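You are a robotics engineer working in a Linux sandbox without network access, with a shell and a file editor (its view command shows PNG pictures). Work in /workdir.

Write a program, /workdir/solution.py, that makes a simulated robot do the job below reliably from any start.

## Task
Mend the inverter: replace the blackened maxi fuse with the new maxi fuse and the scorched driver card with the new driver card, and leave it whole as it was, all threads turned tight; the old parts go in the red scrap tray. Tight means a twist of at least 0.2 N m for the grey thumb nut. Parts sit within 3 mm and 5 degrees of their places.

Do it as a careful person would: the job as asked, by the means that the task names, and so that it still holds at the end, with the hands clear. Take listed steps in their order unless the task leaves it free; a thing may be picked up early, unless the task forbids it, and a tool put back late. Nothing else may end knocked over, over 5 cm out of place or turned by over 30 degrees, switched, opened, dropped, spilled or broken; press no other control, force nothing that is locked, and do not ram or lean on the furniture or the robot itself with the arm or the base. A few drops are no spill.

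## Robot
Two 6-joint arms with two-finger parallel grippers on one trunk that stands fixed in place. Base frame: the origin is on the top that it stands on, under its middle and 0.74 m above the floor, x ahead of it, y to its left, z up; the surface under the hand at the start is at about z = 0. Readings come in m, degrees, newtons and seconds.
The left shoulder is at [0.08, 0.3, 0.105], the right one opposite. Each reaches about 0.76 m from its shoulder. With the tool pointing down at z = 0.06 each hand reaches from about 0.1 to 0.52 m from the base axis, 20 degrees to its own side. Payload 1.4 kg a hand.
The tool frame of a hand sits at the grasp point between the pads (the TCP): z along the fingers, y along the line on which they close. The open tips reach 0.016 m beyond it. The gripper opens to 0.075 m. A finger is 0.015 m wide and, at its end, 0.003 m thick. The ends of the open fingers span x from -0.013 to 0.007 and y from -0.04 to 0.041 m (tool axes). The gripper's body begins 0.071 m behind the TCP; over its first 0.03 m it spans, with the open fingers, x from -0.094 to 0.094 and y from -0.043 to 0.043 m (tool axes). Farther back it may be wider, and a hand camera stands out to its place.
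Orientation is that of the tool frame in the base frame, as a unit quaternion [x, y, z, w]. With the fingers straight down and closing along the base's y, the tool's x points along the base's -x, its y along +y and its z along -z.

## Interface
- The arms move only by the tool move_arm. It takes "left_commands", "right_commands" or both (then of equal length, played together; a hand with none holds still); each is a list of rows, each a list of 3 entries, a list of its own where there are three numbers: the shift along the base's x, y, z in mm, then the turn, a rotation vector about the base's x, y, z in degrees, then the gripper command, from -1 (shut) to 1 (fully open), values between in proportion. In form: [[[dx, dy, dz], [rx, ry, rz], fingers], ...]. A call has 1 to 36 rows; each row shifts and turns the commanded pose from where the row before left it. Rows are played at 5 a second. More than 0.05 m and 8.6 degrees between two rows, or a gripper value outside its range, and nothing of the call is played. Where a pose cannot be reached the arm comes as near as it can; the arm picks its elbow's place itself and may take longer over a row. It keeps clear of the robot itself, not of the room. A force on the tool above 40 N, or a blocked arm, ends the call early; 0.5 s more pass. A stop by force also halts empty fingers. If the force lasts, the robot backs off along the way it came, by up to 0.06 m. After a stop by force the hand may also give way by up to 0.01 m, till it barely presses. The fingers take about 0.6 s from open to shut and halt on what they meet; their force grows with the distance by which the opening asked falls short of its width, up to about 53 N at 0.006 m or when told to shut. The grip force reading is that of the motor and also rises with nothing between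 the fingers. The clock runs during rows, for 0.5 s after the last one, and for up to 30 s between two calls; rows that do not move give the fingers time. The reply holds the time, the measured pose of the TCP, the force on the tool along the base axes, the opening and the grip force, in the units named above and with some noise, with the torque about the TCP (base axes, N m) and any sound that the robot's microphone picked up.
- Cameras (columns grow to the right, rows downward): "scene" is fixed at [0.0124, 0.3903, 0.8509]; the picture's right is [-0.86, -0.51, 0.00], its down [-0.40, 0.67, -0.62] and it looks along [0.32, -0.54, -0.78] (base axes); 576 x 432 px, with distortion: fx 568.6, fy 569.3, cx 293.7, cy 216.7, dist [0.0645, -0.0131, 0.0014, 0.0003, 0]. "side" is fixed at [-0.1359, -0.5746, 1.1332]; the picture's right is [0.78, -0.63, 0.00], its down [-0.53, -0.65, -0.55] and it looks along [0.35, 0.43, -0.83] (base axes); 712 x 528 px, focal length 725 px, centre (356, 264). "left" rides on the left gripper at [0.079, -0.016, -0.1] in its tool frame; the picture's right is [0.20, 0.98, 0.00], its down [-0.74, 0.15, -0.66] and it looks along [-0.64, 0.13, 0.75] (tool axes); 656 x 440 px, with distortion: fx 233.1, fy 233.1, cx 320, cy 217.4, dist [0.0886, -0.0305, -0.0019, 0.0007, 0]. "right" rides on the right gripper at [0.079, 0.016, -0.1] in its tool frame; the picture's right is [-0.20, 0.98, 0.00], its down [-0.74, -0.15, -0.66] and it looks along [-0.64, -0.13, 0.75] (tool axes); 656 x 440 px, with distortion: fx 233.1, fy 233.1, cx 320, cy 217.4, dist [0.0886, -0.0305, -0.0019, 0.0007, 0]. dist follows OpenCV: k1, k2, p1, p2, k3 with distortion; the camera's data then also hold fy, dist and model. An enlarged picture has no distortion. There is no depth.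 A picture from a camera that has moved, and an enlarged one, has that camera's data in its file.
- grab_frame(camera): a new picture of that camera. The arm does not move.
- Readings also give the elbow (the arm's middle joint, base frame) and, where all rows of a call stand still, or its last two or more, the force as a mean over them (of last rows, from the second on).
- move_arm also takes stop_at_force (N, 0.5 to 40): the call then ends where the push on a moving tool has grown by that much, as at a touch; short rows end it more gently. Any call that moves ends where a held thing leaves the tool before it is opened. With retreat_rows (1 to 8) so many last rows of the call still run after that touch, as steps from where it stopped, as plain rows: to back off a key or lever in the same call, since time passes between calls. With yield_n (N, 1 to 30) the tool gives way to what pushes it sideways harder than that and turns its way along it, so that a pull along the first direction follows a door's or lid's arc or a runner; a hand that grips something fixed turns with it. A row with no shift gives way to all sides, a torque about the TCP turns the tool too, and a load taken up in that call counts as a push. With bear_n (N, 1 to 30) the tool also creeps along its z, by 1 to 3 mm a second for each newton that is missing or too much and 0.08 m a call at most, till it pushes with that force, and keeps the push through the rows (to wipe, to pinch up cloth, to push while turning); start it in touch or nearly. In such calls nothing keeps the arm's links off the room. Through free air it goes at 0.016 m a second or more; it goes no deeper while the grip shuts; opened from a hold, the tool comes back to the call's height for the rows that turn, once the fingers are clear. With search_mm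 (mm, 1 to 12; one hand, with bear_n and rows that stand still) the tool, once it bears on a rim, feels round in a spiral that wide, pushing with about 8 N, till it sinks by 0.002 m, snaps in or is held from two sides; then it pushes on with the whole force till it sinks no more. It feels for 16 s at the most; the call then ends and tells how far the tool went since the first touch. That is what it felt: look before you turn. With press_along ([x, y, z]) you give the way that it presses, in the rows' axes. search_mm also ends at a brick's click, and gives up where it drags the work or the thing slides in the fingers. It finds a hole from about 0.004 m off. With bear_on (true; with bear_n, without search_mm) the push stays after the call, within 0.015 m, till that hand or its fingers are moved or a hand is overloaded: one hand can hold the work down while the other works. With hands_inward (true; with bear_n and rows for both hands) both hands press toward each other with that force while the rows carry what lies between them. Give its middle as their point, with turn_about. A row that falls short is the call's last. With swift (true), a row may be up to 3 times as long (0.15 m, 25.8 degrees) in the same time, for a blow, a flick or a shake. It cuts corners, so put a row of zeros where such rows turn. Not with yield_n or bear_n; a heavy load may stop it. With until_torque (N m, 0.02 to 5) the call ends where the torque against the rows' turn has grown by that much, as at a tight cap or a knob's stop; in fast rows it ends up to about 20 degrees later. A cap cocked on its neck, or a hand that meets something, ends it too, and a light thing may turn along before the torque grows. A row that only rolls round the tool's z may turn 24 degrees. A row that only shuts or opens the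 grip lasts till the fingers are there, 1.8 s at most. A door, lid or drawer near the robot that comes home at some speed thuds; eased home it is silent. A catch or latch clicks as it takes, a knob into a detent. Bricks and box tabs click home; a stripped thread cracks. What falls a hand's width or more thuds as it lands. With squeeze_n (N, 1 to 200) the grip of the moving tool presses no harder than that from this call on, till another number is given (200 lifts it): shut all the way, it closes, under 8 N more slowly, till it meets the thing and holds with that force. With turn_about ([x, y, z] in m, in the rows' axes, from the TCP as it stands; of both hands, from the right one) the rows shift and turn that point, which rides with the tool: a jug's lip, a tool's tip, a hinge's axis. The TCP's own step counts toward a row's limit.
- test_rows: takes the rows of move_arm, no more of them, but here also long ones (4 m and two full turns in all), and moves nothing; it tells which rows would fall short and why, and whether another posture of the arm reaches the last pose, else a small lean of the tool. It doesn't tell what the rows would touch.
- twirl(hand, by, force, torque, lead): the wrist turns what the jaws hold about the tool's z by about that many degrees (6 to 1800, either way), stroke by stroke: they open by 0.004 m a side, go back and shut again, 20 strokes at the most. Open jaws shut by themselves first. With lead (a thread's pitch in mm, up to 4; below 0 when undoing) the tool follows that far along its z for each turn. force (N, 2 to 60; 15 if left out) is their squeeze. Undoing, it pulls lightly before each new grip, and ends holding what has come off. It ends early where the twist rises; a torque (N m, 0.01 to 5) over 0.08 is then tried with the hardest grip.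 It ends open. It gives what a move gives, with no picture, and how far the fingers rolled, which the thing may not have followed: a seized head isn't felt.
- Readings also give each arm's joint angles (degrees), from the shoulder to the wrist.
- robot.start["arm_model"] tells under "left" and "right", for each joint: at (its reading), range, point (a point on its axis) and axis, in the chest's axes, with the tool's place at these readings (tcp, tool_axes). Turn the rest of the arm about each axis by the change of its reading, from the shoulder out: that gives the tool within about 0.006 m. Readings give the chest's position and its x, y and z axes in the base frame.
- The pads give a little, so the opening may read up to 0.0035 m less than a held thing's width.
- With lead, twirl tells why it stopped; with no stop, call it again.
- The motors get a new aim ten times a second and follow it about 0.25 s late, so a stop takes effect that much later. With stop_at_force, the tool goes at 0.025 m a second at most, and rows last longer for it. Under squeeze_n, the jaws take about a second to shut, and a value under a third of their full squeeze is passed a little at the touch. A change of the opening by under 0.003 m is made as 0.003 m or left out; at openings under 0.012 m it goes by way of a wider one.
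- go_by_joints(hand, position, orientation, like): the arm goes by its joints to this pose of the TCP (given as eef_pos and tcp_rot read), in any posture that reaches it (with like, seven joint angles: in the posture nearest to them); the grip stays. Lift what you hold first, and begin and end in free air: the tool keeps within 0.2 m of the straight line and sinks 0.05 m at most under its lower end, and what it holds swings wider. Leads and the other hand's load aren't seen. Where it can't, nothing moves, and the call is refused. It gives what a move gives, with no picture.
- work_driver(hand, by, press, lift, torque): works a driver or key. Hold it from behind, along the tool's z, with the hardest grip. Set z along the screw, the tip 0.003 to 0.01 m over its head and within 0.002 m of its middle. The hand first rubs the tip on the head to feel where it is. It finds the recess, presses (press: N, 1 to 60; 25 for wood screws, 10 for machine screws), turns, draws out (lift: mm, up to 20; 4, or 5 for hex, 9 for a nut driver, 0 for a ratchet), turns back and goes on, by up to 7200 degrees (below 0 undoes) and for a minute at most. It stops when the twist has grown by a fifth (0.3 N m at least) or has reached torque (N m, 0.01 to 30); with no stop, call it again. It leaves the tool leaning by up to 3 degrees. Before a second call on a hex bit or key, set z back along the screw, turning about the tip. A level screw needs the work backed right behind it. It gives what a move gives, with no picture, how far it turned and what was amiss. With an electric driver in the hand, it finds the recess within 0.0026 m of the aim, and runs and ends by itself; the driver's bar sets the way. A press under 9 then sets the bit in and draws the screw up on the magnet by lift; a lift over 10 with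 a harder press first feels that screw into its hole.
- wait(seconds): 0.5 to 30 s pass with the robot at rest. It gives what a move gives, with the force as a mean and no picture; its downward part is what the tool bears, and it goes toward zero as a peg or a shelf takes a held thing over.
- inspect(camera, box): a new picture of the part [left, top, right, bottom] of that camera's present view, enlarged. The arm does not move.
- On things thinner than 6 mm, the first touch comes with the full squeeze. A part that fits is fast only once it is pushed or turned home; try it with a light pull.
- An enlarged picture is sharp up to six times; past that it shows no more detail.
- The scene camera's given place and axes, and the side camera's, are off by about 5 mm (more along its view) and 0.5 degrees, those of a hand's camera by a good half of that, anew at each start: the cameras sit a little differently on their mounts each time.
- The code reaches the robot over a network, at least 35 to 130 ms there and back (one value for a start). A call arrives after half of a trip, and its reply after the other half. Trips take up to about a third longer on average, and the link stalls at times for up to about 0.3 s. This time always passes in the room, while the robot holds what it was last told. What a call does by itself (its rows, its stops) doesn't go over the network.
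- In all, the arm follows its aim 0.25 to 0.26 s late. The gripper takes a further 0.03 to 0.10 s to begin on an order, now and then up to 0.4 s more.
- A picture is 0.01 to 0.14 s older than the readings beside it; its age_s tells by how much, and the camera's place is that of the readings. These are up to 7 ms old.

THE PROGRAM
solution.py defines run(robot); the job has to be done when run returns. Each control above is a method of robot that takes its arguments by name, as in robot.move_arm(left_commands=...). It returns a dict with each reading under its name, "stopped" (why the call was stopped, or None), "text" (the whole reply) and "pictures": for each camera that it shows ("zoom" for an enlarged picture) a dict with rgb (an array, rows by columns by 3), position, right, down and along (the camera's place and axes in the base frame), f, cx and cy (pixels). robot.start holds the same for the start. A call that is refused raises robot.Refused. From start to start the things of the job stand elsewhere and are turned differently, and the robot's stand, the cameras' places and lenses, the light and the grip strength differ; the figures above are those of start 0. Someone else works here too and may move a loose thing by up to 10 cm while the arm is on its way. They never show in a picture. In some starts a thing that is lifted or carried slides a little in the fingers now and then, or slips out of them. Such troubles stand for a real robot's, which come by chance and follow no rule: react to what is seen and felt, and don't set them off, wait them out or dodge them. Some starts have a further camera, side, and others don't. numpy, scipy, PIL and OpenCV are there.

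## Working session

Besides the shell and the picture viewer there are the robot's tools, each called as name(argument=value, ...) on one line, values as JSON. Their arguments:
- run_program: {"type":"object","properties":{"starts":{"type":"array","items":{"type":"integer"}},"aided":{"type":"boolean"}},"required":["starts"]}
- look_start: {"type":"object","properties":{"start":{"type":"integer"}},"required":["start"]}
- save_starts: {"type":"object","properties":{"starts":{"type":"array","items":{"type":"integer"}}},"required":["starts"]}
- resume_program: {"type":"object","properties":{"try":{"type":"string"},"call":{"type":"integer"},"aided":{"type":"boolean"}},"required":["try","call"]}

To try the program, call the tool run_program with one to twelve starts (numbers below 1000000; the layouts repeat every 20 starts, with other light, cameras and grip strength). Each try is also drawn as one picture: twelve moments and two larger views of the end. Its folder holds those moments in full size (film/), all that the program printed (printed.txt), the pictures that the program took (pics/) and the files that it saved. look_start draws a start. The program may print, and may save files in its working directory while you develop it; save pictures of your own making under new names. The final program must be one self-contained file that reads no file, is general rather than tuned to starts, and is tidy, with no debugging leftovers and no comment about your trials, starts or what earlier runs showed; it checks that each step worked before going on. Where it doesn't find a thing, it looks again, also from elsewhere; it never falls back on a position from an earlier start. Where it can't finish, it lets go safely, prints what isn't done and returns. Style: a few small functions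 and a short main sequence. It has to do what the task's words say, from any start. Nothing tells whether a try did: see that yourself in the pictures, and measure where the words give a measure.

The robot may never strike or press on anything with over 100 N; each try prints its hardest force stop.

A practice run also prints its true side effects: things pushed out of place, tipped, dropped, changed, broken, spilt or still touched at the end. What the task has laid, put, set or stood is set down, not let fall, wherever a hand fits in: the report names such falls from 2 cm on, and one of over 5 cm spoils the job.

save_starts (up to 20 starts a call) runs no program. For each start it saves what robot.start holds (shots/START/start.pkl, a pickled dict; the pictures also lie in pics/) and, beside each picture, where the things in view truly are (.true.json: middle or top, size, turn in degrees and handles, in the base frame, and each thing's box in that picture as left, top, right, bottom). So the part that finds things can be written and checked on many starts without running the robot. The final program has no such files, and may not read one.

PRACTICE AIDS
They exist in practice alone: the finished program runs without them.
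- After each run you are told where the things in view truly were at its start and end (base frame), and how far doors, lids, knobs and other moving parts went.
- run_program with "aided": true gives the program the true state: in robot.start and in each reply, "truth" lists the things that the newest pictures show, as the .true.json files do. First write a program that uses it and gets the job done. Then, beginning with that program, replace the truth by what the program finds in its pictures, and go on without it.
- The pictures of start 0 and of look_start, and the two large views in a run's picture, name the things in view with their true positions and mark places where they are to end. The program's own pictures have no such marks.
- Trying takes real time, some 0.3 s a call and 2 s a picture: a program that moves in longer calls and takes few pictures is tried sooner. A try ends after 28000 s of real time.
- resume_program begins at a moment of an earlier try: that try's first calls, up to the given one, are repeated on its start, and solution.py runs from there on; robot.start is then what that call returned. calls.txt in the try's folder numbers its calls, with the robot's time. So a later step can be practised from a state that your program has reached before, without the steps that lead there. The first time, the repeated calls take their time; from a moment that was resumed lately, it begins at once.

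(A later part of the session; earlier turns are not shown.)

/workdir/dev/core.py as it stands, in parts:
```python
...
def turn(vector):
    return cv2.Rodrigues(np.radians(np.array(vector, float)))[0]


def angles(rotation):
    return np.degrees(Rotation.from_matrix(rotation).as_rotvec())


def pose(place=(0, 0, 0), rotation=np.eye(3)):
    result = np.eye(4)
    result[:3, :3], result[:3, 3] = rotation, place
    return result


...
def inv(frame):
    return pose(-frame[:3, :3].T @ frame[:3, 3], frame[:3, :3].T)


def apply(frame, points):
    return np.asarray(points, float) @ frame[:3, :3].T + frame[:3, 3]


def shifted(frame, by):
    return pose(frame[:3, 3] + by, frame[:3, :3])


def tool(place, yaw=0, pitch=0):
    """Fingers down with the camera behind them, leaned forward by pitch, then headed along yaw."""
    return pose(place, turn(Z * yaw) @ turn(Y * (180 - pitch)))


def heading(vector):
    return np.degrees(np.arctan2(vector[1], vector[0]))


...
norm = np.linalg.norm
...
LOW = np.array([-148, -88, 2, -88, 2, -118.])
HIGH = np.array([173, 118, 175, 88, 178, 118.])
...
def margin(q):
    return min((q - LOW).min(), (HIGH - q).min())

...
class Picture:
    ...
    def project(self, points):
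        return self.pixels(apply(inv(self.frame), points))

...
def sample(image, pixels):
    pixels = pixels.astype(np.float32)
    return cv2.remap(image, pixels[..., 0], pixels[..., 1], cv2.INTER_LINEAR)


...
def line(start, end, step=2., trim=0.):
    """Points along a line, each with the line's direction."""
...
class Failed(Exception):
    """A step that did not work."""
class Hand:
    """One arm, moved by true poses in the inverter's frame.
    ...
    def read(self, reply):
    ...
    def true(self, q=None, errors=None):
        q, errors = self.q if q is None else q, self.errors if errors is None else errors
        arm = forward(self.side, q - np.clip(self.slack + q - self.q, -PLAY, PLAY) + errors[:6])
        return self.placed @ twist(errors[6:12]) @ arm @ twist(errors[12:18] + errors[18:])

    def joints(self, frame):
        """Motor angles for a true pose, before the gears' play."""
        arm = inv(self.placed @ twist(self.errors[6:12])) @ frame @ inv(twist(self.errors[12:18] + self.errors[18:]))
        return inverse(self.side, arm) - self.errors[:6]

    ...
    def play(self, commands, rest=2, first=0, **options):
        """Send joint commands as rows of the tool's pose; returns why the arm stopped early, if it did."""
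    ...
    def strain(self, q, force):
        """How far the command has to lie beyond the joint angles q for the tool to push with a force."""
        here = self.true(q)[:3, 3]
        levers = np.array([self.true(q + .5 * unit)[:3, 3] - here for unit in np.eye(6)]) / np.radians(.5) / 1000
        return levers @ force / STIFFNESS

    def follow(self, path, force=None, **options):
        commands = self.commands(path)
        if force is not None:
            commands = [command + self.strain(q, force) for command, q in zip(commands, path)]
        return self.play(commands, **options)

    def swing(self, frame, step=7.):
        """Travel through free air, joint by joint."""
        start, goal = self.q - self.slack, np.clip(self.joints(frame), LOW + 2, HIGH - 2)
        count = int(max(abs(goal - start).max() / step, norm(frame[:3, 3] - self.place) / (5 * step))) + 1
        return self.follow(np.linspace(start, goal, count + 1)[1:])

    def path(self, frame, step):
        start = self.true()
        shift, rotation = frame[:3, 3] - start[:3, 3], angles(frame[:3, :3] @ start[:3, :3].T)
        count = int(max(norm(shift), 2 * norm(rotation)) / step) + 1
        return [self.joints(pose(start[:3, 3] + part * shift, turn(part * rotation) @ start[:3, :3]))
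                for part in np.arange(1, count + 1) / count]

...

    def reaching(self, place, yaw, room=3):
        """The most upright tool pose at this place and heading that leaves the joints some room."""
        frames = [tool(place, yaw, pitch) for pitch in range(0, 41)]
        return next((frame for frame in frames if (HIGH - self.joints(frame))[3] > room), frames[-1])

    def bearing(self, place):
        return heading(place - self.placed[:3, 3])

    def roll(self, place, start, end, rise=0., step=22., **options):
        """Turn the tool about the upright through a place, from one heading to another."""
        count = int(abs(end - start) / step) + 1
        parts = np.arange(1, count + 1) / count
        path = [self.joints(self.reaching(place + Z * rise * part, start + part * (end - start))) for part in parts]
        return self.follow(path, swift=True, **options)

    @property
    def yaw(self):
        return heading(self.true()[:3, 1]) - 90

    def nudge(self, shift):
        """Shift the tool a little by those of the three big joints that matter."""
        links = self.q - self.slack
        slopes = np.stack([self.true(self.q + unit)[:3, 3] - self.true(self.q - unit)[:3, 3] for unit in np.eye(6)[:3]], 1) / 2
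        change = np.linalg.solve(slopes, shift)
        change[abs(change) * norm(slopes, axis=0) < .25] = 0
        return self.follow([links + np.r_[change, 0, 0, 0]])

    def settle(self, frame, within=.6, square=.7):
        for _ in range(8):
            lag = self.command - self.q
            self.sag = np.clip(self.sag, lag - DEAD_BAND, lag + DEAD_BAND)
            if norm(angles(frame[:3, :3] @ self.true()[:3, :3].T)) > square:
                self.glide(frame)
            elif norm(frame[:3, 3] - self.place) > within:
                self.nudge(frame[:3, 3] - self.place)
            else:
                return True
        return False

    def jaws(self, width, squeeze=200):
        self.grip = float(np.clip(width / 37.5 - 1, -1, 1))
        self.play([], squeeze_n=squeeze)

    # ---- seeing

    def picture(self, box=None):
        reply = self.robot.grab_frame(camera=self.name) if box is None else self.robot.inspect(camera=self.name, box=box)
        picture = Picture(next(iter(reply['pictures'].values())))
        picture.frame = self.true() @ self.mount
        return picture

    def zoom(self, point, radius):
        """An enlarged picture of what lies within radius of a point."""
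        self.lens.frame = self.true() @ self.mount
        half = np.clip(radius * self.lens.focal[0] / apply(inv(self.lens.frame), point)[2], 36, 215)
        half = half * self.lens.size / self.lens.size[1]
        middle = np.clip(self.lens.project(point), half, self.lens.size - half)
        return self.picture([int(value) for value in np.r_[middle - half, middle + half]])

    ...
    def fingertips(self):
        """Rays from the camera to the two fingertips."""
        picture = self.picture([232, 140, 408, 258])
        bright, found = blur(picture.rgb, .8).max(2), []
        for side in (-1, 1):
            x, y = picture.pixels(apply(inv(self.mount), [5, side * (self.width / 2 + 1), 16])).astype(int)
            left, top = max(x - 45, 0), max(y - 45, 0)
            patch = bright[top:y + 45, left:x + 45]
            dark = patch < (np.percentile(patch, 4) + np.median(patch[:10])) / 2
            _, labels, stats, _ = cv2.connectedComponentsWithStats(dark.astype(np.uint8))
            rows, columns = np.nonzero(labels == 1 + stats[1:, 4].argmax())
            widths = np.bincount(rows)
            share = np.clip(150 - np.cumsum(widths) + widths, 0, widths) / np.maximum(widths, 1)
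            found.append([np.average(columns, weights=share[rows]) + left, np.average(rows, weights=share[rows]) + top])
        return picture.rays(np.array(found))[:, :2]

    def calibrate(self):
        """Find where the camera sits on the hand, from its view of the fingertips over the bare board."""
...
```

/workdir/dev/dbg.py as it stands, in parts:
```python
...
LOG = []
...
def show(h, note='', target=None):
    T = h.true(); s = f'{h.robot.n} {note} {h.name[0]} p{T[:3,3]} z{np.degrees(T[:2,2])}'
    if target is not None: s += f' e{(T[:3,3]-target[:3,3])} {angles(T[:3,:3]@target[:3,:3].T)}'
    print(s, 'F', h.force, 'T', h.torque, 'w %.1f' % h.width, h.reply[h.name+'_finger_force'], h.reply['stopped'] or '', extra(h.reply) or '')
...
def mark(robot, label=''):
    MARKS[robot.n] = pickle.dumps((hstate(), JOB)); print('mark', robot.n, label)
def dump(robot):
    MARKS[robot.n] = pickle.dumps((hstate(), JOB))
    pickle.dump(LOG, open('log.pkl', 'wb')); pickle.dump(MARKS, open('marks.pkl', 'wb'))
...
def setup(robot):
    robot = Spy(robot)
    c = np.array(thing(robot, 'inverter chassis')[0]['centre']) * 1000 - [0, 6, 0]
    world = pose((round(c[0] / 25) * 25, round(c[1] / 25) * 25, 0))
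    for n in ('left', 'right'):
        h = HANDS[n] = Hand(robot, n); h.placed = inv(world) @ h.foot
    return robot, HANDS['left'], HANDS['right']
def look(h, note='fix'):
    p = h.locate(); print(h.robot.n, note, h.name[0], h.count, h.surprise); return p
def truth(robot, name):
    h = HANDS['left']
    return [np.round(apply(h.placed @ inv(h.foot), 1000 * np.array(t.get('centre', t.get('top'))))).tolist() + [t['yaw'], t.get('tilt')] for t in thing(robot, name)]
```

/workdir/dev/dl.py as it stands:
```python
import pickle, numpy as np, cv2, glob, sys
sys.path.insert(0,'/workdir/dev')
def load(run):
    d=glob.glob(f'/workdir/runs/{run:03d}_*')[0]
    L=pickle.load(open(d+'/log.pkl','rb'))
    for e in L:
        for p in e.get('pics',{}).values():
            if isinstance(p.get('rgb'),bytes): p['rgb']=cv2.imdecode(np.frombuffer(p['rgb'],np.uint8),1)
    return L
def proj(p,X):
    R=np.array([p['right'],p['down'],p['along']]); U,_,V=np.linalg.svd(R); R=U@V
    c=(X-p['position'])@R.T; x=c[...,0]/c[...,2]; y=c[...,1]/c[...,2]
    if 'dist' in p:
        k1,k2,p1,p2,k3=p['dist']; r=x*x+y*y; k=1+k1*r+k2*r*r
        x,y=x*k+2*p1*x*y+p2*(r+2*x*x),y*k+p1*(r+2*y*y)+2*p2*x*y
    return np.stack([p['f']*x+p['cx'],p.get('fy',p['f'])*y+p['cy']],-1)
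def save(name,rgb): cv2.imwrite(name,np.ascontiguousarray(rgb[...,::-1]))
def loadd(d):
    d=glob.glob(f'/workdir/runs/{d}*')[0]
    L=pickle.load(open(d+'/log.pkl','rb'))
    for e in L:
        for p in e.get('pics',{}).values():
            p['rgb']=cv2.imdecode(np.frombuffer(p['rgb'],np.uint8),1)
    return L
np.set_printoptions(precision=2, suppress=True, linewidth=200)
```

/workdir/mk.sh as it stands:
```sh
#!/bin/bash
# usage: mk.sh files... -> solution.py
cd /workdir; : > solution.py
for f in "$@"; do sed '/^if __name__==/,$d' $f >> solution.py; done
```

```bash
cd /workdir && python3 - <<'E'
s=open('dev/core.py').read()
s=s.replace("_, labels, stats, _ = cv2.connectedComponentsWithStats(dark.astype(np.uint8))","dark = cv2.morphologyEx(dark.astype(np.uint8), cv2.MORPH_OPEN, cv2.getStructuringElement(cv2.MORPH_ELLIPSE, (5, 5)))\n            _, labels, stats, _ = cv2.connectedComponentsWithStats(dark)")
a=s.index("    def reaching("); b=s.index("    def bearing(")
s=s[:a]+'''    def reaching(self, place, yaw, room=2.5):
        """The tool pose at this place and heading, leaned outward as little as the wrist allows."""
        across = turn(Z * self.bearing(place)) @ Y
        for lean in range(60):
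            frame = pose(place, turn(-across * lean) @ tool(place, yaw)[:3, :3])
            if self.joints(frame)[3] < HIGH[3] - room:
                break
        return frame

'''+s[b:]
open('dev/core.py','w').write(s)
E
cat > dev/e8.py <<'E'
def run(robot):
    robot,L,R=setup(robot); W=L.placed@inv(L.foot)
    try:
        for h in (L,R):
            look(h); h.swing(W@tool((300,-380*h.side,120),-50*h.side)); print(h.calibrate(), h.cal)
            h.swing(W@tool((300,-300*h.side,130),0)); look(h); h.swing(W@tool((300,-200*h.side,140),45*h.side)); look(h)
        R.jaws(75); R.swing(W@tool((300,-170,150),0)); look(R)
        L.swing(W@tool((300,100,200),-90,45)); look(L)
        L.swing(W@tool((330,0,230),-90,85)); robot.tag='side'; look(L); L.zoom(R.place+Z*60,140)
        R.swing(W@tool((300,-170,150),90)); look(R); L.zoom(R.place+Z*60,140)
        R.jaws(10); L.zoom(R.place+Z*30,70)
    finally: dump(robot); print(LOG[0]['real']%10000,LOG[-1]['real']%10000)
E
./mk.sh dev/core.py dev/dbg.py dev/e8.py
```

```text
(no output)
```

run_program(starts=[4,5,12,1], aided=true)

```text
start 4: the program ran to its end; ended at 41 s after 37 calls; force stops 0; side effects: none; picture: runs/011_start4/film.png
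truly, at the start (base frame, m): inverter guard middle [0.325, 0.1, 0.069], turned -90.0 degrees; inverter cover middle [0.325, 0.1, 0.067], turned -90.0 degrees; new maxi fuse middle [0.151, -0.108, 0.005], turned -124.0 degrees; new driver card middle [0.128, -0.208, 0.004], turned 93.0 degrees; grey thumb nut middle [0.274, 0.186, 0.088], turned -90.0 degrees; grey thumb nut middle [0.376, 0.186, 0.088], turned -90.0 degrees; grey thumb nut middle [0.273, 0.014, 0.088], turned -90.0 degrees; grey thumb nut middle [0.376, 0.014, 0.088], turned -90.0 degrees; inv scrap top [0.349, -0.088, 0.012], turned -126.0 degrees; inverter chassis middle [0.325, 0.106, 0.048], turned -90.0 degrees; repair kit board middle [0.375, 0.1, 0.011], turned -90.0 degrees; red scrap tray middle [0.349, -0.088, 0.021], turned -126.0 degrees; inverter leaflet middle [0.643, 0.1, 0.133], turned -90.0 degrees
truly, at the end (base frame, m): inverter guard middle [0.325, 0.1, 0.069], turned -90.0 degrees; inverter cover middle [0.325, 0.1, 0.067], turned -90.0 degrees; new maxi fuse middle [0.151, -0.108, 0.005], turned -124.0 degrees; new driver card middle [0.128, -0.208, 0.004], turned 93.0 degrees; grey thumb nut middle [0.274, 0.186, 0.088], turned -90.0 degrees; grey thumb nut middle [0.376, 0.186, 0.088], turned -90.0 degrees; grey thumb nut middle [0.273, 0.014, 0.088], turned -90.0 degrees; grey thumb nut middle [0.376, 0.014, 0.088], turned -90.0 degrees; inv scrap top [0.349, -0.088, 0.012], turned -126.0 degrees; red scrap tray middle [0.349, -0.088, 0.021], turned -126.0 degrees; inverter chassis middle [0.325, 0.106, 0.048], turned -90.0 degrees; repair kit board middle [0.375, 0.1, 0.011], turned -90.0 degrees; inverter leaflet middle [0.643, 0.1, 0.133], turned -90.0 degrees
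1 fix l 261 [-0.38 -2.41 -2.24  0.11  2.08  2.25]
True [ 0.57 -3.14 -2.77 -0.27 -0.11  0.03]
10 fix l 207 [-0.24  1.99  4.35  0.22  0.02  0.08]
12 fix l 321 [-1.96  1.07 -0.8   0.52  0.19  0.19]
13 fix r 62 [ 4.61  2.03 -8.82 -0.17 -0.14  1.1 ]
True [ 3.57  3.73 -4.21  0.15  0.65  0.02]
22 fix r 110 [-6.65 -3.3   2.64 -0.33  1.56 -0.39]
24 fix r 256 [-4.81  0.49  2.13 -0.6  -0.06 -0.27]
27 fix r 151 [-2.45  3.94  2.71 -0.08 -1.06  0.09]
29 fix l 59 [ 2.18  2.35  0.05 -0.73  0.16  0.17]
31 fix l 0 [-0.  0.  0.  0. -0. -0.]
34 fix r 160 [-2.04  0.25  1.09  0.66 -0.39 -0.13]
8630.594273090363 8661.016635894775

start 5: the program ran to its end; ended at 44 s after 37 calls; force stops 0; side effects: none; picture: runs/011_start5/film.png
truly, at the start (base frame, m): inverter guard middle [0.325, 0.05, 0.069], turned -90.0 degrees; inverter cover middle [0.325, 0.05, 0.067], turned -90.0 degrees; new maxi fuse middle [0.123, -0.098, 0.005], turned 88.0 degrees; new driver card middle [0.234, -0.247, 0.012], turned 167.0 degrees; grey thumb nut middle [0.274, 0.136, 0.088], turned -90.0 degrees; grey thumb nut middle [0.376, 0.136, 0.088], turned -90.0 degrees; grey thumb nut middle [0.273, -0.036, 0.088], turned -90.0 degrees; grey thumb nut middle [0.376, -0.036, 0.088], turned -90.0 degrees; inv scrap top [0.357, -0.165, 0.012], turned -90.0 degrees; red scrap tray middle [0.357, -0.165, 0.021], turned -90.0 degrees; inverter chassis middle [0.325, 0.056, 0.048], turned -90.0 degrees; repair kit board middle [0.375, 0.05, 0.011], turned -90.0 degrees; inverter leaflet middle [0.643, 0.05, 0.133], turned -90.0 degrees
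truly, at the end (base frame, m): inverter guard middle [0.325, 0.05, 0.069], turned -90.0 degrees; inverter cover middle [0.325, 0.05, 0.067], turned -90.0 degrees; new maxi fuse middle [0.123, -0.098, 0.005], turned 88.0 degrees; new driver card middle [0.234, -0.247, 0.012], turned 167.0 degrees; grey thumb nut middle [0.274, 0.136, 0.088], turned -90.0 degrees; grey thumb nut middle [0.376, 0.136, 0.088], turned -90.0 degrees; grey thumb nut middle [0.273, -0.036, 0.088], turned -90.0 degrees; grey thumb nut middle [0.376, -0.036, 0.088], turned -90.0 degrees; inv scrap top [0.357, -0.165, 0.012], turned -90.0 degrees; red scrap tray middle [0.357, -0.165, 0.021], turned -90.0 degrees; inverter chassis middle [0.325, 0.056, 0.048], turned -90.0 degrees; repair kit board middle [0.375, 0.05, 0.011], turned -90.0 degrees; inverter leaflet middle [0.643, 0.05, 0.133], turned -90.0 degrees
1 fix l 227 [-5.97 -0.48  3.21 -0.47 -0.22  1.87]
True [-4.68 -1.13  3.19 -0.42 -0.18  0.07]
10 fix l 230 [ 4.93 -0.53 -0.55  0.32 -0.11  0.16]
12 fix l 318 [ 0.84 -0.05 -1.52  0.14  0.01  0.19]
13 fix r 78 [ 0.98 -1.3  -7.26  2.64  3.99 -4.56]
True [ 2.9  -0.96 -4.1   0.32  0.29  0.07]
22 fix r 185 [-1.26  3.46  6.96 -0.19 -0.51 -0.27]
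24 fix r 372 [-1.55  0.34 -0.11 -0.31  0.66 -0.04]
27 fix r 168 [-0.78  2.42  1.61  0.26  0.23  0.13]
29 fix l 75 [-2.32 -0.99  0.82 -0.01  0.16 -0.35]
31 fix l 0 [-0.  0.  0. -0. -0.  0.]
34 fix r 199 [-0.46 -0.43  1.78 -0.09 -0.06 -0.45]
8630.054610967636 8662.052597045898

start 12: the program ran to its end; ended at 44 s after 37 calls; force stops 0; side effects: none; picture: runs/011_start12/film.png
truly, at the start (base frame, m): inverter guard middle [0.325, 0.0, 0.069], turned -90.0 degrees; inverter cover middle [0.325, 0.0, 0.067], turned -90.0 degrees; new maxi fuse middle [0.219, -0.121, 0.013], turned -131.0 degrees; new driver card middle [0.282, -0.303, 0.012], turned 90.0 degrees; grey thumb nut middle [0.274, 0.086, 0.088], turned -90.0 degrees; grey thumb nut middle [0.376, 0.086, 0.088], turned -90.0 degrees; grey thumb nut middle [0.273, -0.086, 0.088], turned -90.0 degrees; grey thumb nut middle [0.376, -0.086, 0.088], turned -90.0 degrees; inv scrap top [0.357, -0.215, 0.012], turned -90.0 degrees; red scrap tray middle [0.357, -0.215, 0.021], turned -90.0 degrees; inverter chassis middle [0.325, 0.006, 0.048], turned -90.0 degrees; repair kit board middle [0.375, 0.0, 0.011], turned -90.0 degrees; inverter leaflet middle [0.643, 0.0, 0.133], turned -90.0 degrees
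truly, at the end (base frame, m): inverter guard middle [0.325, 0.0, 0.069], turned -90.0 degrees; inverter cover middle [0.325, 0.0, 0.067], turned -90.0 degrees; new maxi fuse middle [0.219, -0.121, 0.013], turned -131.0 degrees; new driver card middle [0.282, -0.303, 0.012], turned 90.0 degrees; grey thumb nut middle [0.274, 0.086, 0.088], turned -90.0 degrees; grey thumb nut middle [0.376, 0.086, 0.088], turned -90.0 degrees; grey thumb nut middle [0.273, -0.086, 0.088], turned -90.0 degrees; grey thumb nut middle [0.376, -0.086, 0.088], turned -90.0 degrees; inv scrap top [0.357, -0.215, 0.012], turned -90.0 degrees; red scrap tray middle [0.357, -0.215, 0.021], turned -90.0 degrees; inverter chassis middle [0.325, 0.006, 0.048], turned -90.0 degrees; repair kit board middle [0.375, 0.0, 0.011], turned -90.0 degrees; inverter leaflet middle [0.643, 0.0, 0.133], turned -90.0 degrees
1 fix l 215 [-0.86  2.14  4.24 -0.99 -0.43  3.05]
False [-0.67 60.91  5.34 21.96 11.66  3.45]
10 fix l 296 [-0.23 -0.45  0.31  0.11 -0.15 -0.07]
12 fix l 337 [-1.66  1.96 -0.53 -0.19  0.03  0.19]
13 fix r 95 [-3.1   0.54 -4.11  1.06  0.3   3.21]
False [ -0.17 -55.7   -3.57 -19.63  -9.91   2.77]
22 fix r 179 [ 1.89 -2.88 -0.01 -0.09 -0.43 -0.03]
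24 fix r 345 [-1.68 -0.05 -0.38 -0.41  0.28 -0.13]
27 fix r 178 [-0.27 -0.52  1.1   0.02 -0.17  0.32]
29 fix l 78 [-3.21 -0.69  1.5  -0.28  0.26 -0.21]
31 fix l 0 [ 0. -0. -0.  0. -0. -0.]
34 fix r 203 [ 0.74  1.15  1.13  0.61 -0.21 -0.34]
8631.106862068176 8663.267703533173

start 1: the program ran to its end; ended at 40 s after 37 calls; force stops 0; side effects: none; picture: runs/011_start1/film.png
truly, at the start (base frame, m): inverter guard middle [0.325, -0.05, 0.069], turned -90.0 degrees; inverter cover middle [0.325, -0.05, 0.067], turned -90.0 degrees; new maxi fuse middle [0.29, -0.186, 0.013], turned 96.0 degrees; new driver card middle [0.261, -0.348, 0.012], turned -106.0 degrees; grey thumb nut middle [0.274, 0.036, 0.088], turned -90.0 degrees; grey thumb nut middle [0.376, 0.036, 0.088], turned -90.0 degrees; grey thumb nut middle [0.273, -0.136, 0.088], turned -90.0 degrees; grey thumb nut middle [0.376, -0.136, 0.088], turned -90.0 degrees; inv scrap top [0.409, -0.252, 0.012], turned 118.0 degrees; red scrap tray middle [0.409, -0.252, 0.021], turned 118.0 degrees; repair kit board middle [0.375, -0.05, 0.011], turned -90.0 degrees; inverter chassis middle [0.325, -0.044, 0.048], turned -90.0 degrees; inverter leaflet middle [0.643, -0.05, 0.133], turned -90.0 degrees
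truly, at the end (base frame, m): inverter guard middle [0.325, -0.05, 0.069], turned -90.0 degrees; inverter cover middle [0.325, -0.05, 0.067], turned -90.0 degrees; new maxi fuse middle [0.29, -0.186, 0.013], turned 96.0 degrees; new driver card middle [0.261, -0.348, 0.012], turned -106.0 degrees; grey thumb nut middle [0.274, 0.036, 0.088], turned -90.0 degrees; grey thumb nut middle [0.376, 0.036, 0.088], turned -90.0 degrees; grey thumb nut middle [0.273, -0.136, 0.088], turned -90.0 degrees; grey thumb nut middle [0.376, -0.136, 0.088], turned -90.0 degrees; inv scrap top [0.409, -0.252, 0.012], turned 118.0 degrees; inverter chassis middle [0.325, -0.044, 0.048], turned -90.0 degrees; red scrap tray middle [0.409, -0.252, 0.021], turned 118.0 degrees; repair kit board middle [0.375, -0.05, 0.011], turned -90.0 degrees; inverter leaflet middle [0.643, -0.05, 0.133], turned -90.0 degrees
1 fix l 205 [ 1.83 -0.84  4.07 -1.29  3.21  0.28]
False [ -7.31 -32.71  16.09 -11.79  -8.91   6.33]
10 fix l 259 [ 0.5   0.26  3.07  0.2  -0.08  0.05]
12 fix l 344 [ 0.7   3.45 -1.23 -0.35  0.29  0.13]
13 fix r 149 [ 2.38  2.46 -2.44 -0.76  2.36  2.72]
True [ 5.5   2.34 -2.51  0.4   0.12  0.06]
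22 fix r 197 [-3.71 -3.04  3.95 -0.35 -0.41 -0.  ]
24 fix r 359 [-0.94 -0.32 -0.48  0.23  0.62 -0.07]
27 fix r 207 [-1.31  1.12  1.99 -0.01 -0.2   0.09]
29 fix l 102 [-2.81 -0.23  0.89 -0.72 -0.05 -0.14]
31 fix l 0 [ 0. -0.  0.  0. -0. -0.]
34 fix r 230 [-0.53  0.24  1.61 -0.01 -0.35 -0.25]
8630.861599206924 8661.095978975296
```

```bash
cd /workdir; tail -qn1 runs/011*/printed.txt; grep -h "True\|False" runs/011*/printed.txt
```

```text
8630.861599206924 8661.095978975296
8631.106862068176 8663.267703533173
8630.594273090363 8661.016635894775
8630.054610967636 8662.052597045898
False [ -7.31 -32.71  16.09 -11.79  -8.91   6.33]
True [ 5.5   2.34 -2.51  0.4   0.12  0.06]
False [-0.67 60.91  5.34 21.96 11.66  3.45]
False [ -0.17 -55.7   -3.57 -19.63  -9.91   2.77]
True [ 0.57 -3.14 -2.77 -0.27 -0.11  0.03]
True [ 3.57  3.73 -4.21  0.15  0.65  0.02]
True [-4.68 -1.13  3.19 -0.42 -0.18  0.07]
True [ 2.9  -0.96 -4.1   0.32  0.29  0.07]
```

```bash
cd /workdir; cat > /tmp/p.py <<'E'
import sys,pickle; sys.path.insert(0,'/workdir/dev')
from dl import *; from core import *
ims=[]
for d,hand in (('011_start12','left'),('011_start12','right'),('011_start1/','left')):
    L=loadd(d); z=[e for e in L if e['call']=='inspect' and e['kw']['camera']==hand][:3]
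    ims.append(np.hstack([cv2.resize(e['pics']['zoom']['rgb'],(400,268)) for e in z]))
L=loadd('011_start4'); row=[]
for k,e in enumerate([e for e in L if e['call']=='inspect' and e['tag']=='side'][:2]):
    P=Picture(e['pics']['zoom']); P.frame=e['hands']['left']['true']@e['hands']['left']['mount']; T=e['hands']['right']['true']
    a,b=np.meshgrid(np.arange(-120,120,.4),np.arange(-200,40,.4))
    pts=np.stack([a,0*a+37,b],-1) if k==0 else np.stack([0*a,a,b],-1)
    im=sample(P.rgb,P.project(apply(T,pts))); im=(255*(im/255)**.6).astype(np.uint8)
    for v in range(0,600,50): cv2.line(im,(v,0),(v,600),(255,0,0) if v==300 else (0,160,0),1); cv2.line(im,(0,v),(600,v),(255,0,0) if v==500 else (0,160,0),1)
    row.append(im)
ims.append(np.hstack(row))
save('/tmp/m.png',np.vstack(ims))
E
python3 /tmp/p.py
```

```text
Traceback (most recent call last):
  File "/tmp/p.py", line 5, in <module>
    L=loadd(d); z=[e for e in L if e['call']=='inspect' and e['kw']['camera']==hand][:3]
  File "/workdir/dev/dl.py", line 20, in loadd
    L=pickle.load(open(d+'/log.pkl','rb'))
                  ~~~~^^^^^^^^^^^^^^^^^^^
FileNotFoundError: [Errno 2] No such file or directory: '/workdir/runs/011_start1/film/log.pkl'
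```

View /tmp/m.png

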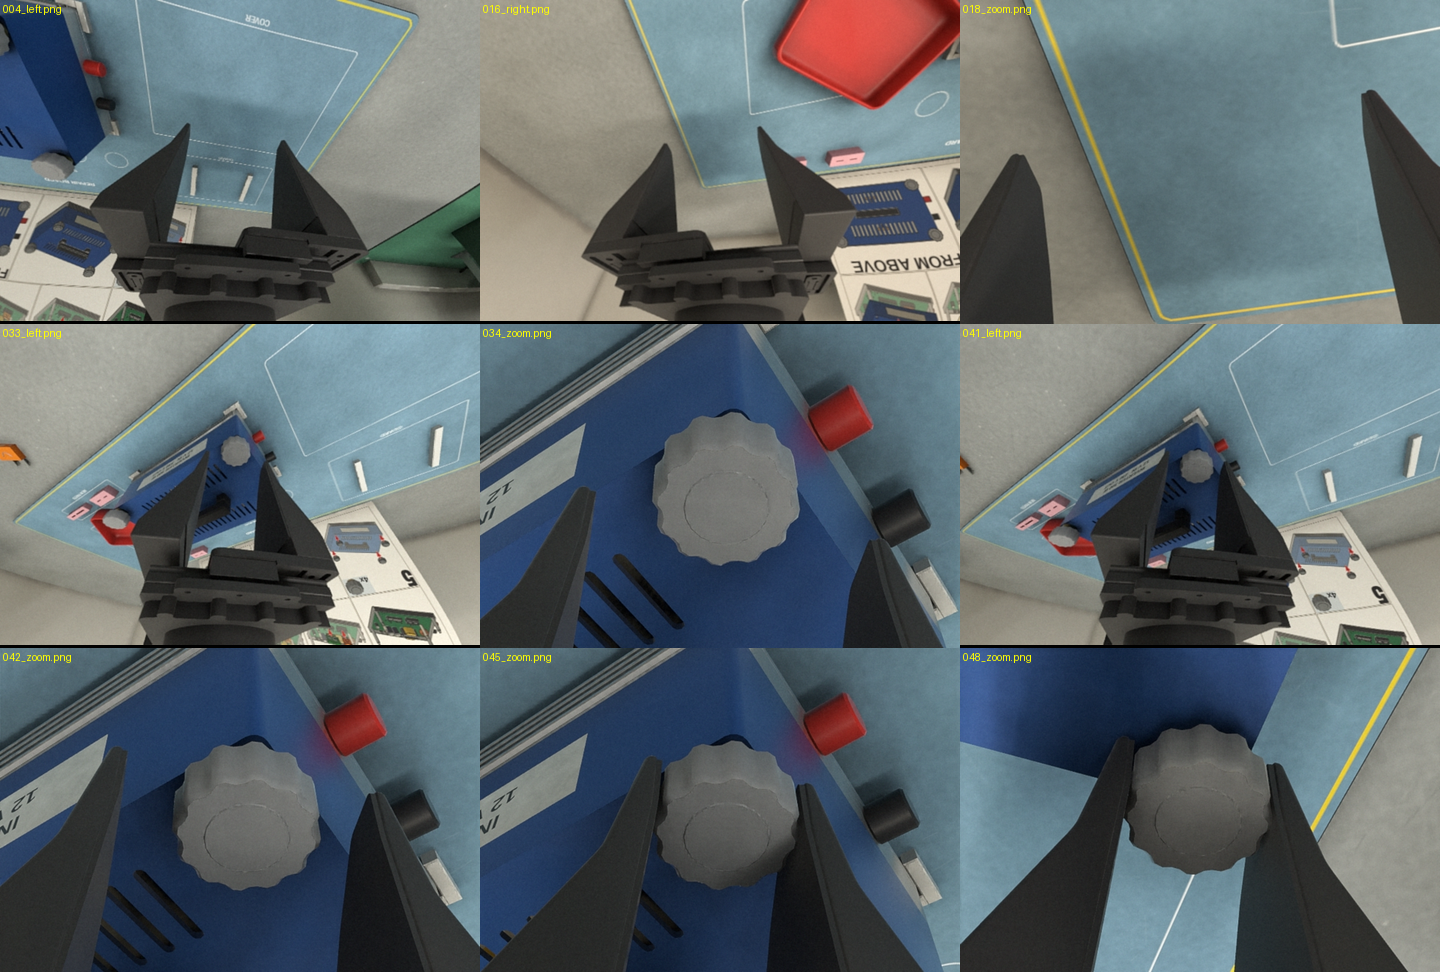

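```bash
cd /workdir; sed -i "s#d=glob.glob(f'/workdir/runs/{d}\*')\[0\]#d=sorted(glob.glob(f'/workdir/runs/{d}*'),key=len)[0]#" dev/dl.py; sed -i "s#011_start1/#011_start1#" /tmp/p.py; rm /tmp/m.png; python3 /tmp/p.py && echo ok
```

```text
ok
```

View /tmp/m.png

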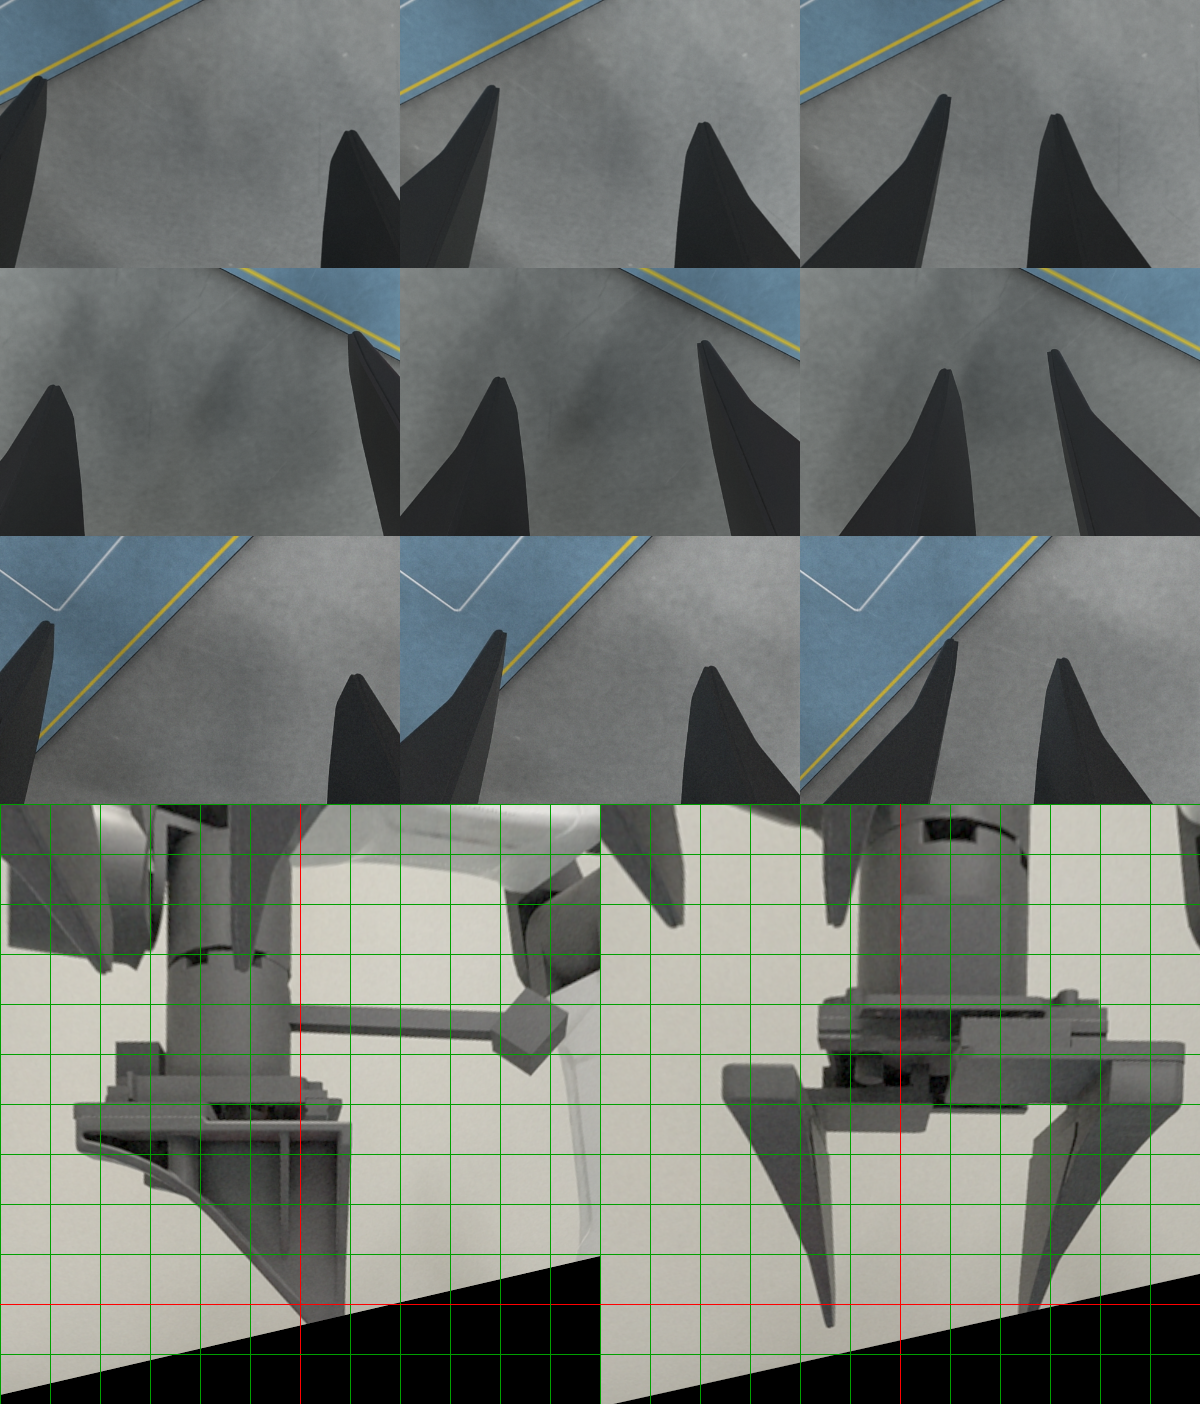

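```bash
cd /workdir
python3 - <<'E'
s=open('dev/core.py').read()
s=s.replace("dark = patch < (np.percentile(patch, 4) + np.median(patch[:10])) / 2","dark = patch < .6 * np.percentile(patch, 4) + .4 * min(np.percentile(patch[:15], 20), 2.5 * np.percentile(patch, 4))")
a=s.index("    def swing(self"); b=s.index("    def nudge(self")
s=s[:a]+'''    def bearing(self, place):
        return heading(place - self.placed[:3, 3])

    def eased(self, frame):
        """A tool pose leaned outward as little as the wrist's range asks for."""
        across = turn(Z * self.bearing(frame[:3, 3])) @ Y
        for _ in range(12):
            q = self.joints(frame)
            excess = 8 if q[2] < LOW[2] else min(q[3] - HIGH[3] + 2.5, 16) / 2
            if excess < .1:
                break
            frame = pose(frame[:3, 3], turn(-across * excess) @ frame[:3, :3])
        return frame

    def room(self, frame):
        return margin(self.joints(frame))

    def swing(self, frame, step=7.):
        """Travel through free air, joint by joint but without sinking on the way."""
        frame, start, height = self.eased(frame), self.q - self.slack, self.place[2]
        goal = np.clip(self.joints(frame), LOW + 2, HIGH - 2)
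        count = int(max(abs(goal - start)[:5].max(), abs(goal - start)[5] / 2, norm(frame[:3, 3] - self.place) / 5) / step) + 1
        path = []
        for part in np.arange(1, count + 1) / count:
            between = self.true(start + part * (goal - start))
            between[2, 3] = max(between[2, 3], height + part * (frame[2, 3] - height))
            path.append(self.joints(self.eased(between)))
        return self.follow(path[:-1] + [goal], swift=True)

    def glide(self, frame, step=10., **options):
        """Move in a straight line, by about step mm a row."""
        start = self.true()
        shift, rotation = frame[:3, 3] - start[:3, 3], angles(frame[:3, :3] @ start[:3, :3].T)
        count = int(max(norm(shift), 2 * norm(rotation)) / step) + 1
        frames = [pose(start[:3, 3] + part * shift, turn(part * rotation) @ start[:3, :3])
                  for part in np.arange(1, count + 1) / count]
        return self.follow([self.joints(self.eased(frame)) for frame in frames], **options)

    def rise(self, height, step=15.):
        if self.place[2] < height - 5:
            self.glide(shifted(self.true(), Z * (height - self.place[2])), step, rest=0)

    def travel(self, frame, height=SAFE):
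        """Go up, over and down to a pose."""
        self.rise(height)
        self.swing(shifted(frame, Z * max(0, height - frame[2, 3])))
        if frame[2, 3] < height:
            self.glide(frame, 15)

    def span(self, place):
        """The least and the greatest heading that the upright tool can take at a place."""
        headings = self.bearing(place) + np.arange(-130, 131, 2)
        headings = [yaw for yaw in headings if abs(self.joints(tool(place, yaw))[5]) < HIGH[5] - 6]
        return headings[0], headings[-1]

    def circling(self, frame, by, rise=0., step=22.):
        """A joint path that turns a tool pose about the upright through it."""
        count = int(abs(by) / step) + 1
        return [self.joints(self.eased(pose(frame[:3, 3] + Z * rise * part, turn(Z * by * part) @ frame[:3, :3])))
                for part in np.arange(1, count + 1) / count]

'''+s[b:]
s=s.replace("APEX =","SAFE = 138\nAPEX =")
s=s.replace('''    def settle(self, frame, within=.6, square=.7):
''','''    def settle(self, frame, within=.6, square=.7):
        frame = self.eased(frame)
''')
a=s.index("    def jaws(self"); b=s.index("    # ---- seeing")
s=s[:a]+'''    def opening(self, width):
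        """Set the opening that the next rows ask for."""
        self.grip = float(np.clip(width / 37.5 - 1, -1, 1))

    def jaws(self, width):
        self.opening(width)
        self.play([], rest=1)

'''+s[b:]
s+='''
# ---------------------------------------------------------------- keeping clear


class Box:
    """An upright box that the hands keep clear of."""

    def __init__(self, middle, half, top, yaw=0):
        self.frame, self.half = pose((*middle[:2], top / 2), turn(Z * yaw)), np.array([*half, top / 2])

    def distance(self, points):
        beyond = abs(apply(inv(self.frame), points)) - self.half
        return norm(np.maximum(beyond, 0), axis=-1) + np.minimum(beyond.max(-1), 0)


def hand_shape(width):
    """Points on the fingers, the body and the camera, in the tool's frame."""
    points = [(82 + x, y, -108 + z) for x in (-18, 18) for y in (-30, 30) for z in (-18, 18)]
    for z in np.r_[16:-90:-8, -110, -140, -170, -200]:
        back = np.interp(-z, [-16, 20, 45, 65, 90, 110], [6, 35, 58, 100, 100, 80])
        thick = np.interp(-z, [-16, 20, 45, 65, 85, 110], [3, 10, 22, 32, 45, 10])
        points += [(x, side * (width / 2 + y), z) for x in np.linspace(-back, 7, 2 + int(back / 12))
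                   for y in (0, thick) for side in (-1, 1)]
    return np.array(points)


def clearance(frame, width, boxes):
    points = apply(frame, hand_shape(width))
    return min(box.distance(points).min() for box in boxes)
'''
open('dev/core.py','w').write(s)
E
cat > dev/job0.py <<'E'

STUDS = np.array([(-51, 86, 0), (51, 86, 0), (-51, -86, 0), (51, -86, 0)], float)
FIXED = [Box((0, 5), (62, 104), 97), Box((0, 0), (8, 43), 104), Box((-62, -167), (10, 21), 24), Box((-62, -243), (8, 28), 24),
         Box((177, -167), (10, 21), 24), Box((177, -243), (8, 28), 24), Box((138, 245), (40, 50), 22)]
RESERVED = [Box((-12, 245), (62, 97), 1), Box((138, 245), (46, 72), 1)]

def parking(hand, stud, loose):
    spots = np.array([(x, y, 8) for x in range(-95, 181, 10) for y in range(-365, 366, 10)], float)
    reach = norm(spots[:, :2] - hand.placed[:2, 3], axis=1)
    free = np.all([box.distance(spots) > 28 for box in FIXED + RESERVED] + [box.distance(spots) > 42 for box in loose], 0)
    cost = norm(spots - stud, axis=1) + 4 * np.maximum(abs(reach - 310) - 90, 0)
    for spot in spots[free][np.argsort(cost[free])]:
        frame = tool(spot + Z * 20, hand.bearing(spot))
        if clearance(frame, 46, FIXED + loose) > 10 and hand.room(frame) > 3:
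            return spot
    raise Failed('no place')

def unscrew(h, stud):
    place = stud + Z * 100
    first, last = h.span(place)
    h.opening(44); h.travel(tool(stud + Z * SAFE, h.bearing(stud))); look(h)
    h.swing(tool(stud + Z * 122, first)); look(h); h.settle(tool(stud + Z * 122, first), 1.5, 1.5)
    h.glide(tool(place, first), 6); h.settle(tool(place, first), 1.2, 1.5); show(h, 'down')
    aim = place
    for k in range(16):
        height = h.place[2]
        path = h.circling(tool(place, first), last - first, .6)
        commands = h.commands(path)
        h.opening(22); h.play(commands + [commands[-1] + h.strain(path[-1], Z * 7)], first=1, rest=1, swift=True)
        print(k, h.place - place, h.force, '%.1f' % h.width, h.reply[h.name + '_finger_force'], h.reply['time'], h.reply['stopped'] or '', end=' ')
        if h.place[2] > height + 5: break
        place = place + Z * .6; aim = aim + Z * .6
        h.opening(44); h.follow(h.circling(tool(aim, last), first - last), first=1, rest=1, swift=True); print(h.place - place)
        aim = aim - .7 * (h.place - place)
    h.rise(SAFE)

def put_nut(h, spot):
    f = tool(spot + Z * 50, h.bearing(spot)); h.travel(f); look(h); h.settle(f, 2, 1.5)
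    h.glide(tool(spot + Z * 16, h.bearing(spot)), 5); show(h, 'set'); h.jaws(44); h.rise(SAFE)

def home(h):
    h.travel(h.placed @ inv(h.foot) @ tool((150, -500 * h.side, 150), -65 * h.side, 10))

def handle_grip(h, frames):
    """Heading and pitch that reach all these places."""
    best = max(((min(8, *(h.room(tool(p, yaw, pitch)) for p in frames)) - .1 * abs(pitch - 10), yaw, pitch) for yaw in (-90, 90) for pitch in range(0, 41, 5)))
    print('grip', best)
    return best[1:]

def lift_off(h, top, lift, spot, drop, thick):
    yaw, pitch = handle_grip(h, [top, top + Z * lift, spot + Z * (top[2] + lift), spot + Z * (top[2] - drop)])
    f = tool(top, yaw, pitch)
    h.opening(thick + 20); h.travel(shifted(f, Z * 30)); look(h); h.settle(shifted(f, Z * 30), 1); h.zoom(top, 110); h.glide(f, 6); look(h); h.settle(f, 1); h.zoom(top, 50)
    h.jaws(0); show(h, 'gripped'); h.glide(shifted(f, Z * lift), 5); show(h, 'lifted', shifted(f, Z * lift)); h.settle(shifted(f, Z * lift), 2, 1.5); print(h.sag); look(h)
    g = tool(spot + Z * (top[2] + lift), yaw, pitch); h.glide(g, 20); g = tool(spot + Z * (top[2] - drop + 15), yaw, pitch); h.glide(g); look(h); h.settle(g, 2, 1.5)
    h.glide(shifted(g, -Z * 19), 4); show(h, 'set', g); h.jaws(thick + 20); h.rise(SAFE); look(h)

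def run(robot):
    robot, L, R = setup(robot); W = L.placed @ inv(L.foot)
    try:
        for h in (L, R):
            h.swing(W @ tool((300, -380 * h.side, 130), -50 * h.side)); print(h.calibrate(), h.cal)
            h.swing(W @ tool((300, -300 * h.side, 140), 0)); look(h); h.swing(W @ tool((300, -220 * h.side, 140), 45 * h.side)); look(h)
        loose = [Box(truth(robot, 'red scrap tray')[0], (65, 45), 33, truth(robot, 'red scrap tray')[0][3])]
        start = robot.start['truth']
        loose += [Box(apply(W, 1000 * np.array(t['centre'])), (30, 30), 25) for t in start if t['name'].startswith('new')]
        home(R); active = L; JOB['nuts'] = []
        for stud in STUDS:
            h = min((L, R), key=lambda h: norm(stud[:2] - h.placed[:2, 3]))
            if h is not active: home(active); active = h
            spot = parking(h, stud, loose); loose.append(Box(spot, (13, 13), 25)); JOB['nuts'].append((h.name, spot))
            unscrew(h, stud); put_nut(h, spot); mark(robot)
        if active is R: home(R)
        lift_off(L, np.array([0, 0, 104.]), 68, np.array([-12, 245, 0.]), 22, 14); mark(robot, 'cover off')
        print(truth(robot, 'inverter cover'))
        L.travel(tool((0, 0, 130), -45)); look(L); L.zoom(Z * 70, 100)
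    finally: dump(robot); print(LOG[-1]['real'] - LOG[0]['real'])
E
sed -i "s/def truth(robot, name):/def truth(robot, name, start=False):/; s/for t in thing(robot, name)\]$/for t in (thing(robot, name) or [t for t in robot.start['truth'] if t['name'] == name])]/" dev/dbg.py
./mk.sh dev/core.py dev/dbg.py dev/job0.py; python3 -c "
import sys; sys.path.insert(0,'dev')
from dl import *; from core import *
import core
for d in ('011_start12','011_start1','011_start4','011_start5','007','008'):
  L=loadd(d)
  for hand in ('left','right'):
    z=[e for e in L if e['call']=='inspect' and e['kw']['camera']==hand][:3]
    h=Hand.__new__(Hand); h.mount=z[0]['hands'][hand]['mount']; it=iter(z)
    def jaws(w):
        h.e=next(it); h.width=h.e['hands'][hand]['width']
    h.jaws=jaws; h.picture=lambda b: Picture(h.e['pics']['zoom'])
    print(d,hand,h.calibrate(),h.cal)
"
```

```text
011_start12 left True [ 0.9   1.71  3.47 -0.04 -0.2   0.05]
011_start12 right True [ 0.25 -1.44 -3.58  0.02  0.02  0.05]
011_start1 left True [ 2.6  -0.93  4.54 -0.39 -0.22  0.12]
011_start1 right True [ 5.61  2.42 -2.49  0.42  0.13  0.08]
011_start4 left True [ 0.63 -3.01 -2.66 -0.2  -0.12  0.02]
011_start4 right True [ 3.65  3.48 -4.19  0.08  0.59  0.03]
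011_start5 left True [-4.7  -1.58  3.35 -0.56 -0.31  0.06]
011_start5 right True [ 3.01 -1.28 -4.14  0.23  0.19  0.07]
007 left True [ 0.66 -2.96 -2.71 -0.19 -0.1   0.03]
007 right True [ 3.75  3.32 -4.24  0.05  0.49  0.05]
008 left True [ 0.65 -2.97 -2.71 -0.19 -0.1   0.03]
008 right False [-2.11 21.92  5.    7.15  4.91  0.85]
```

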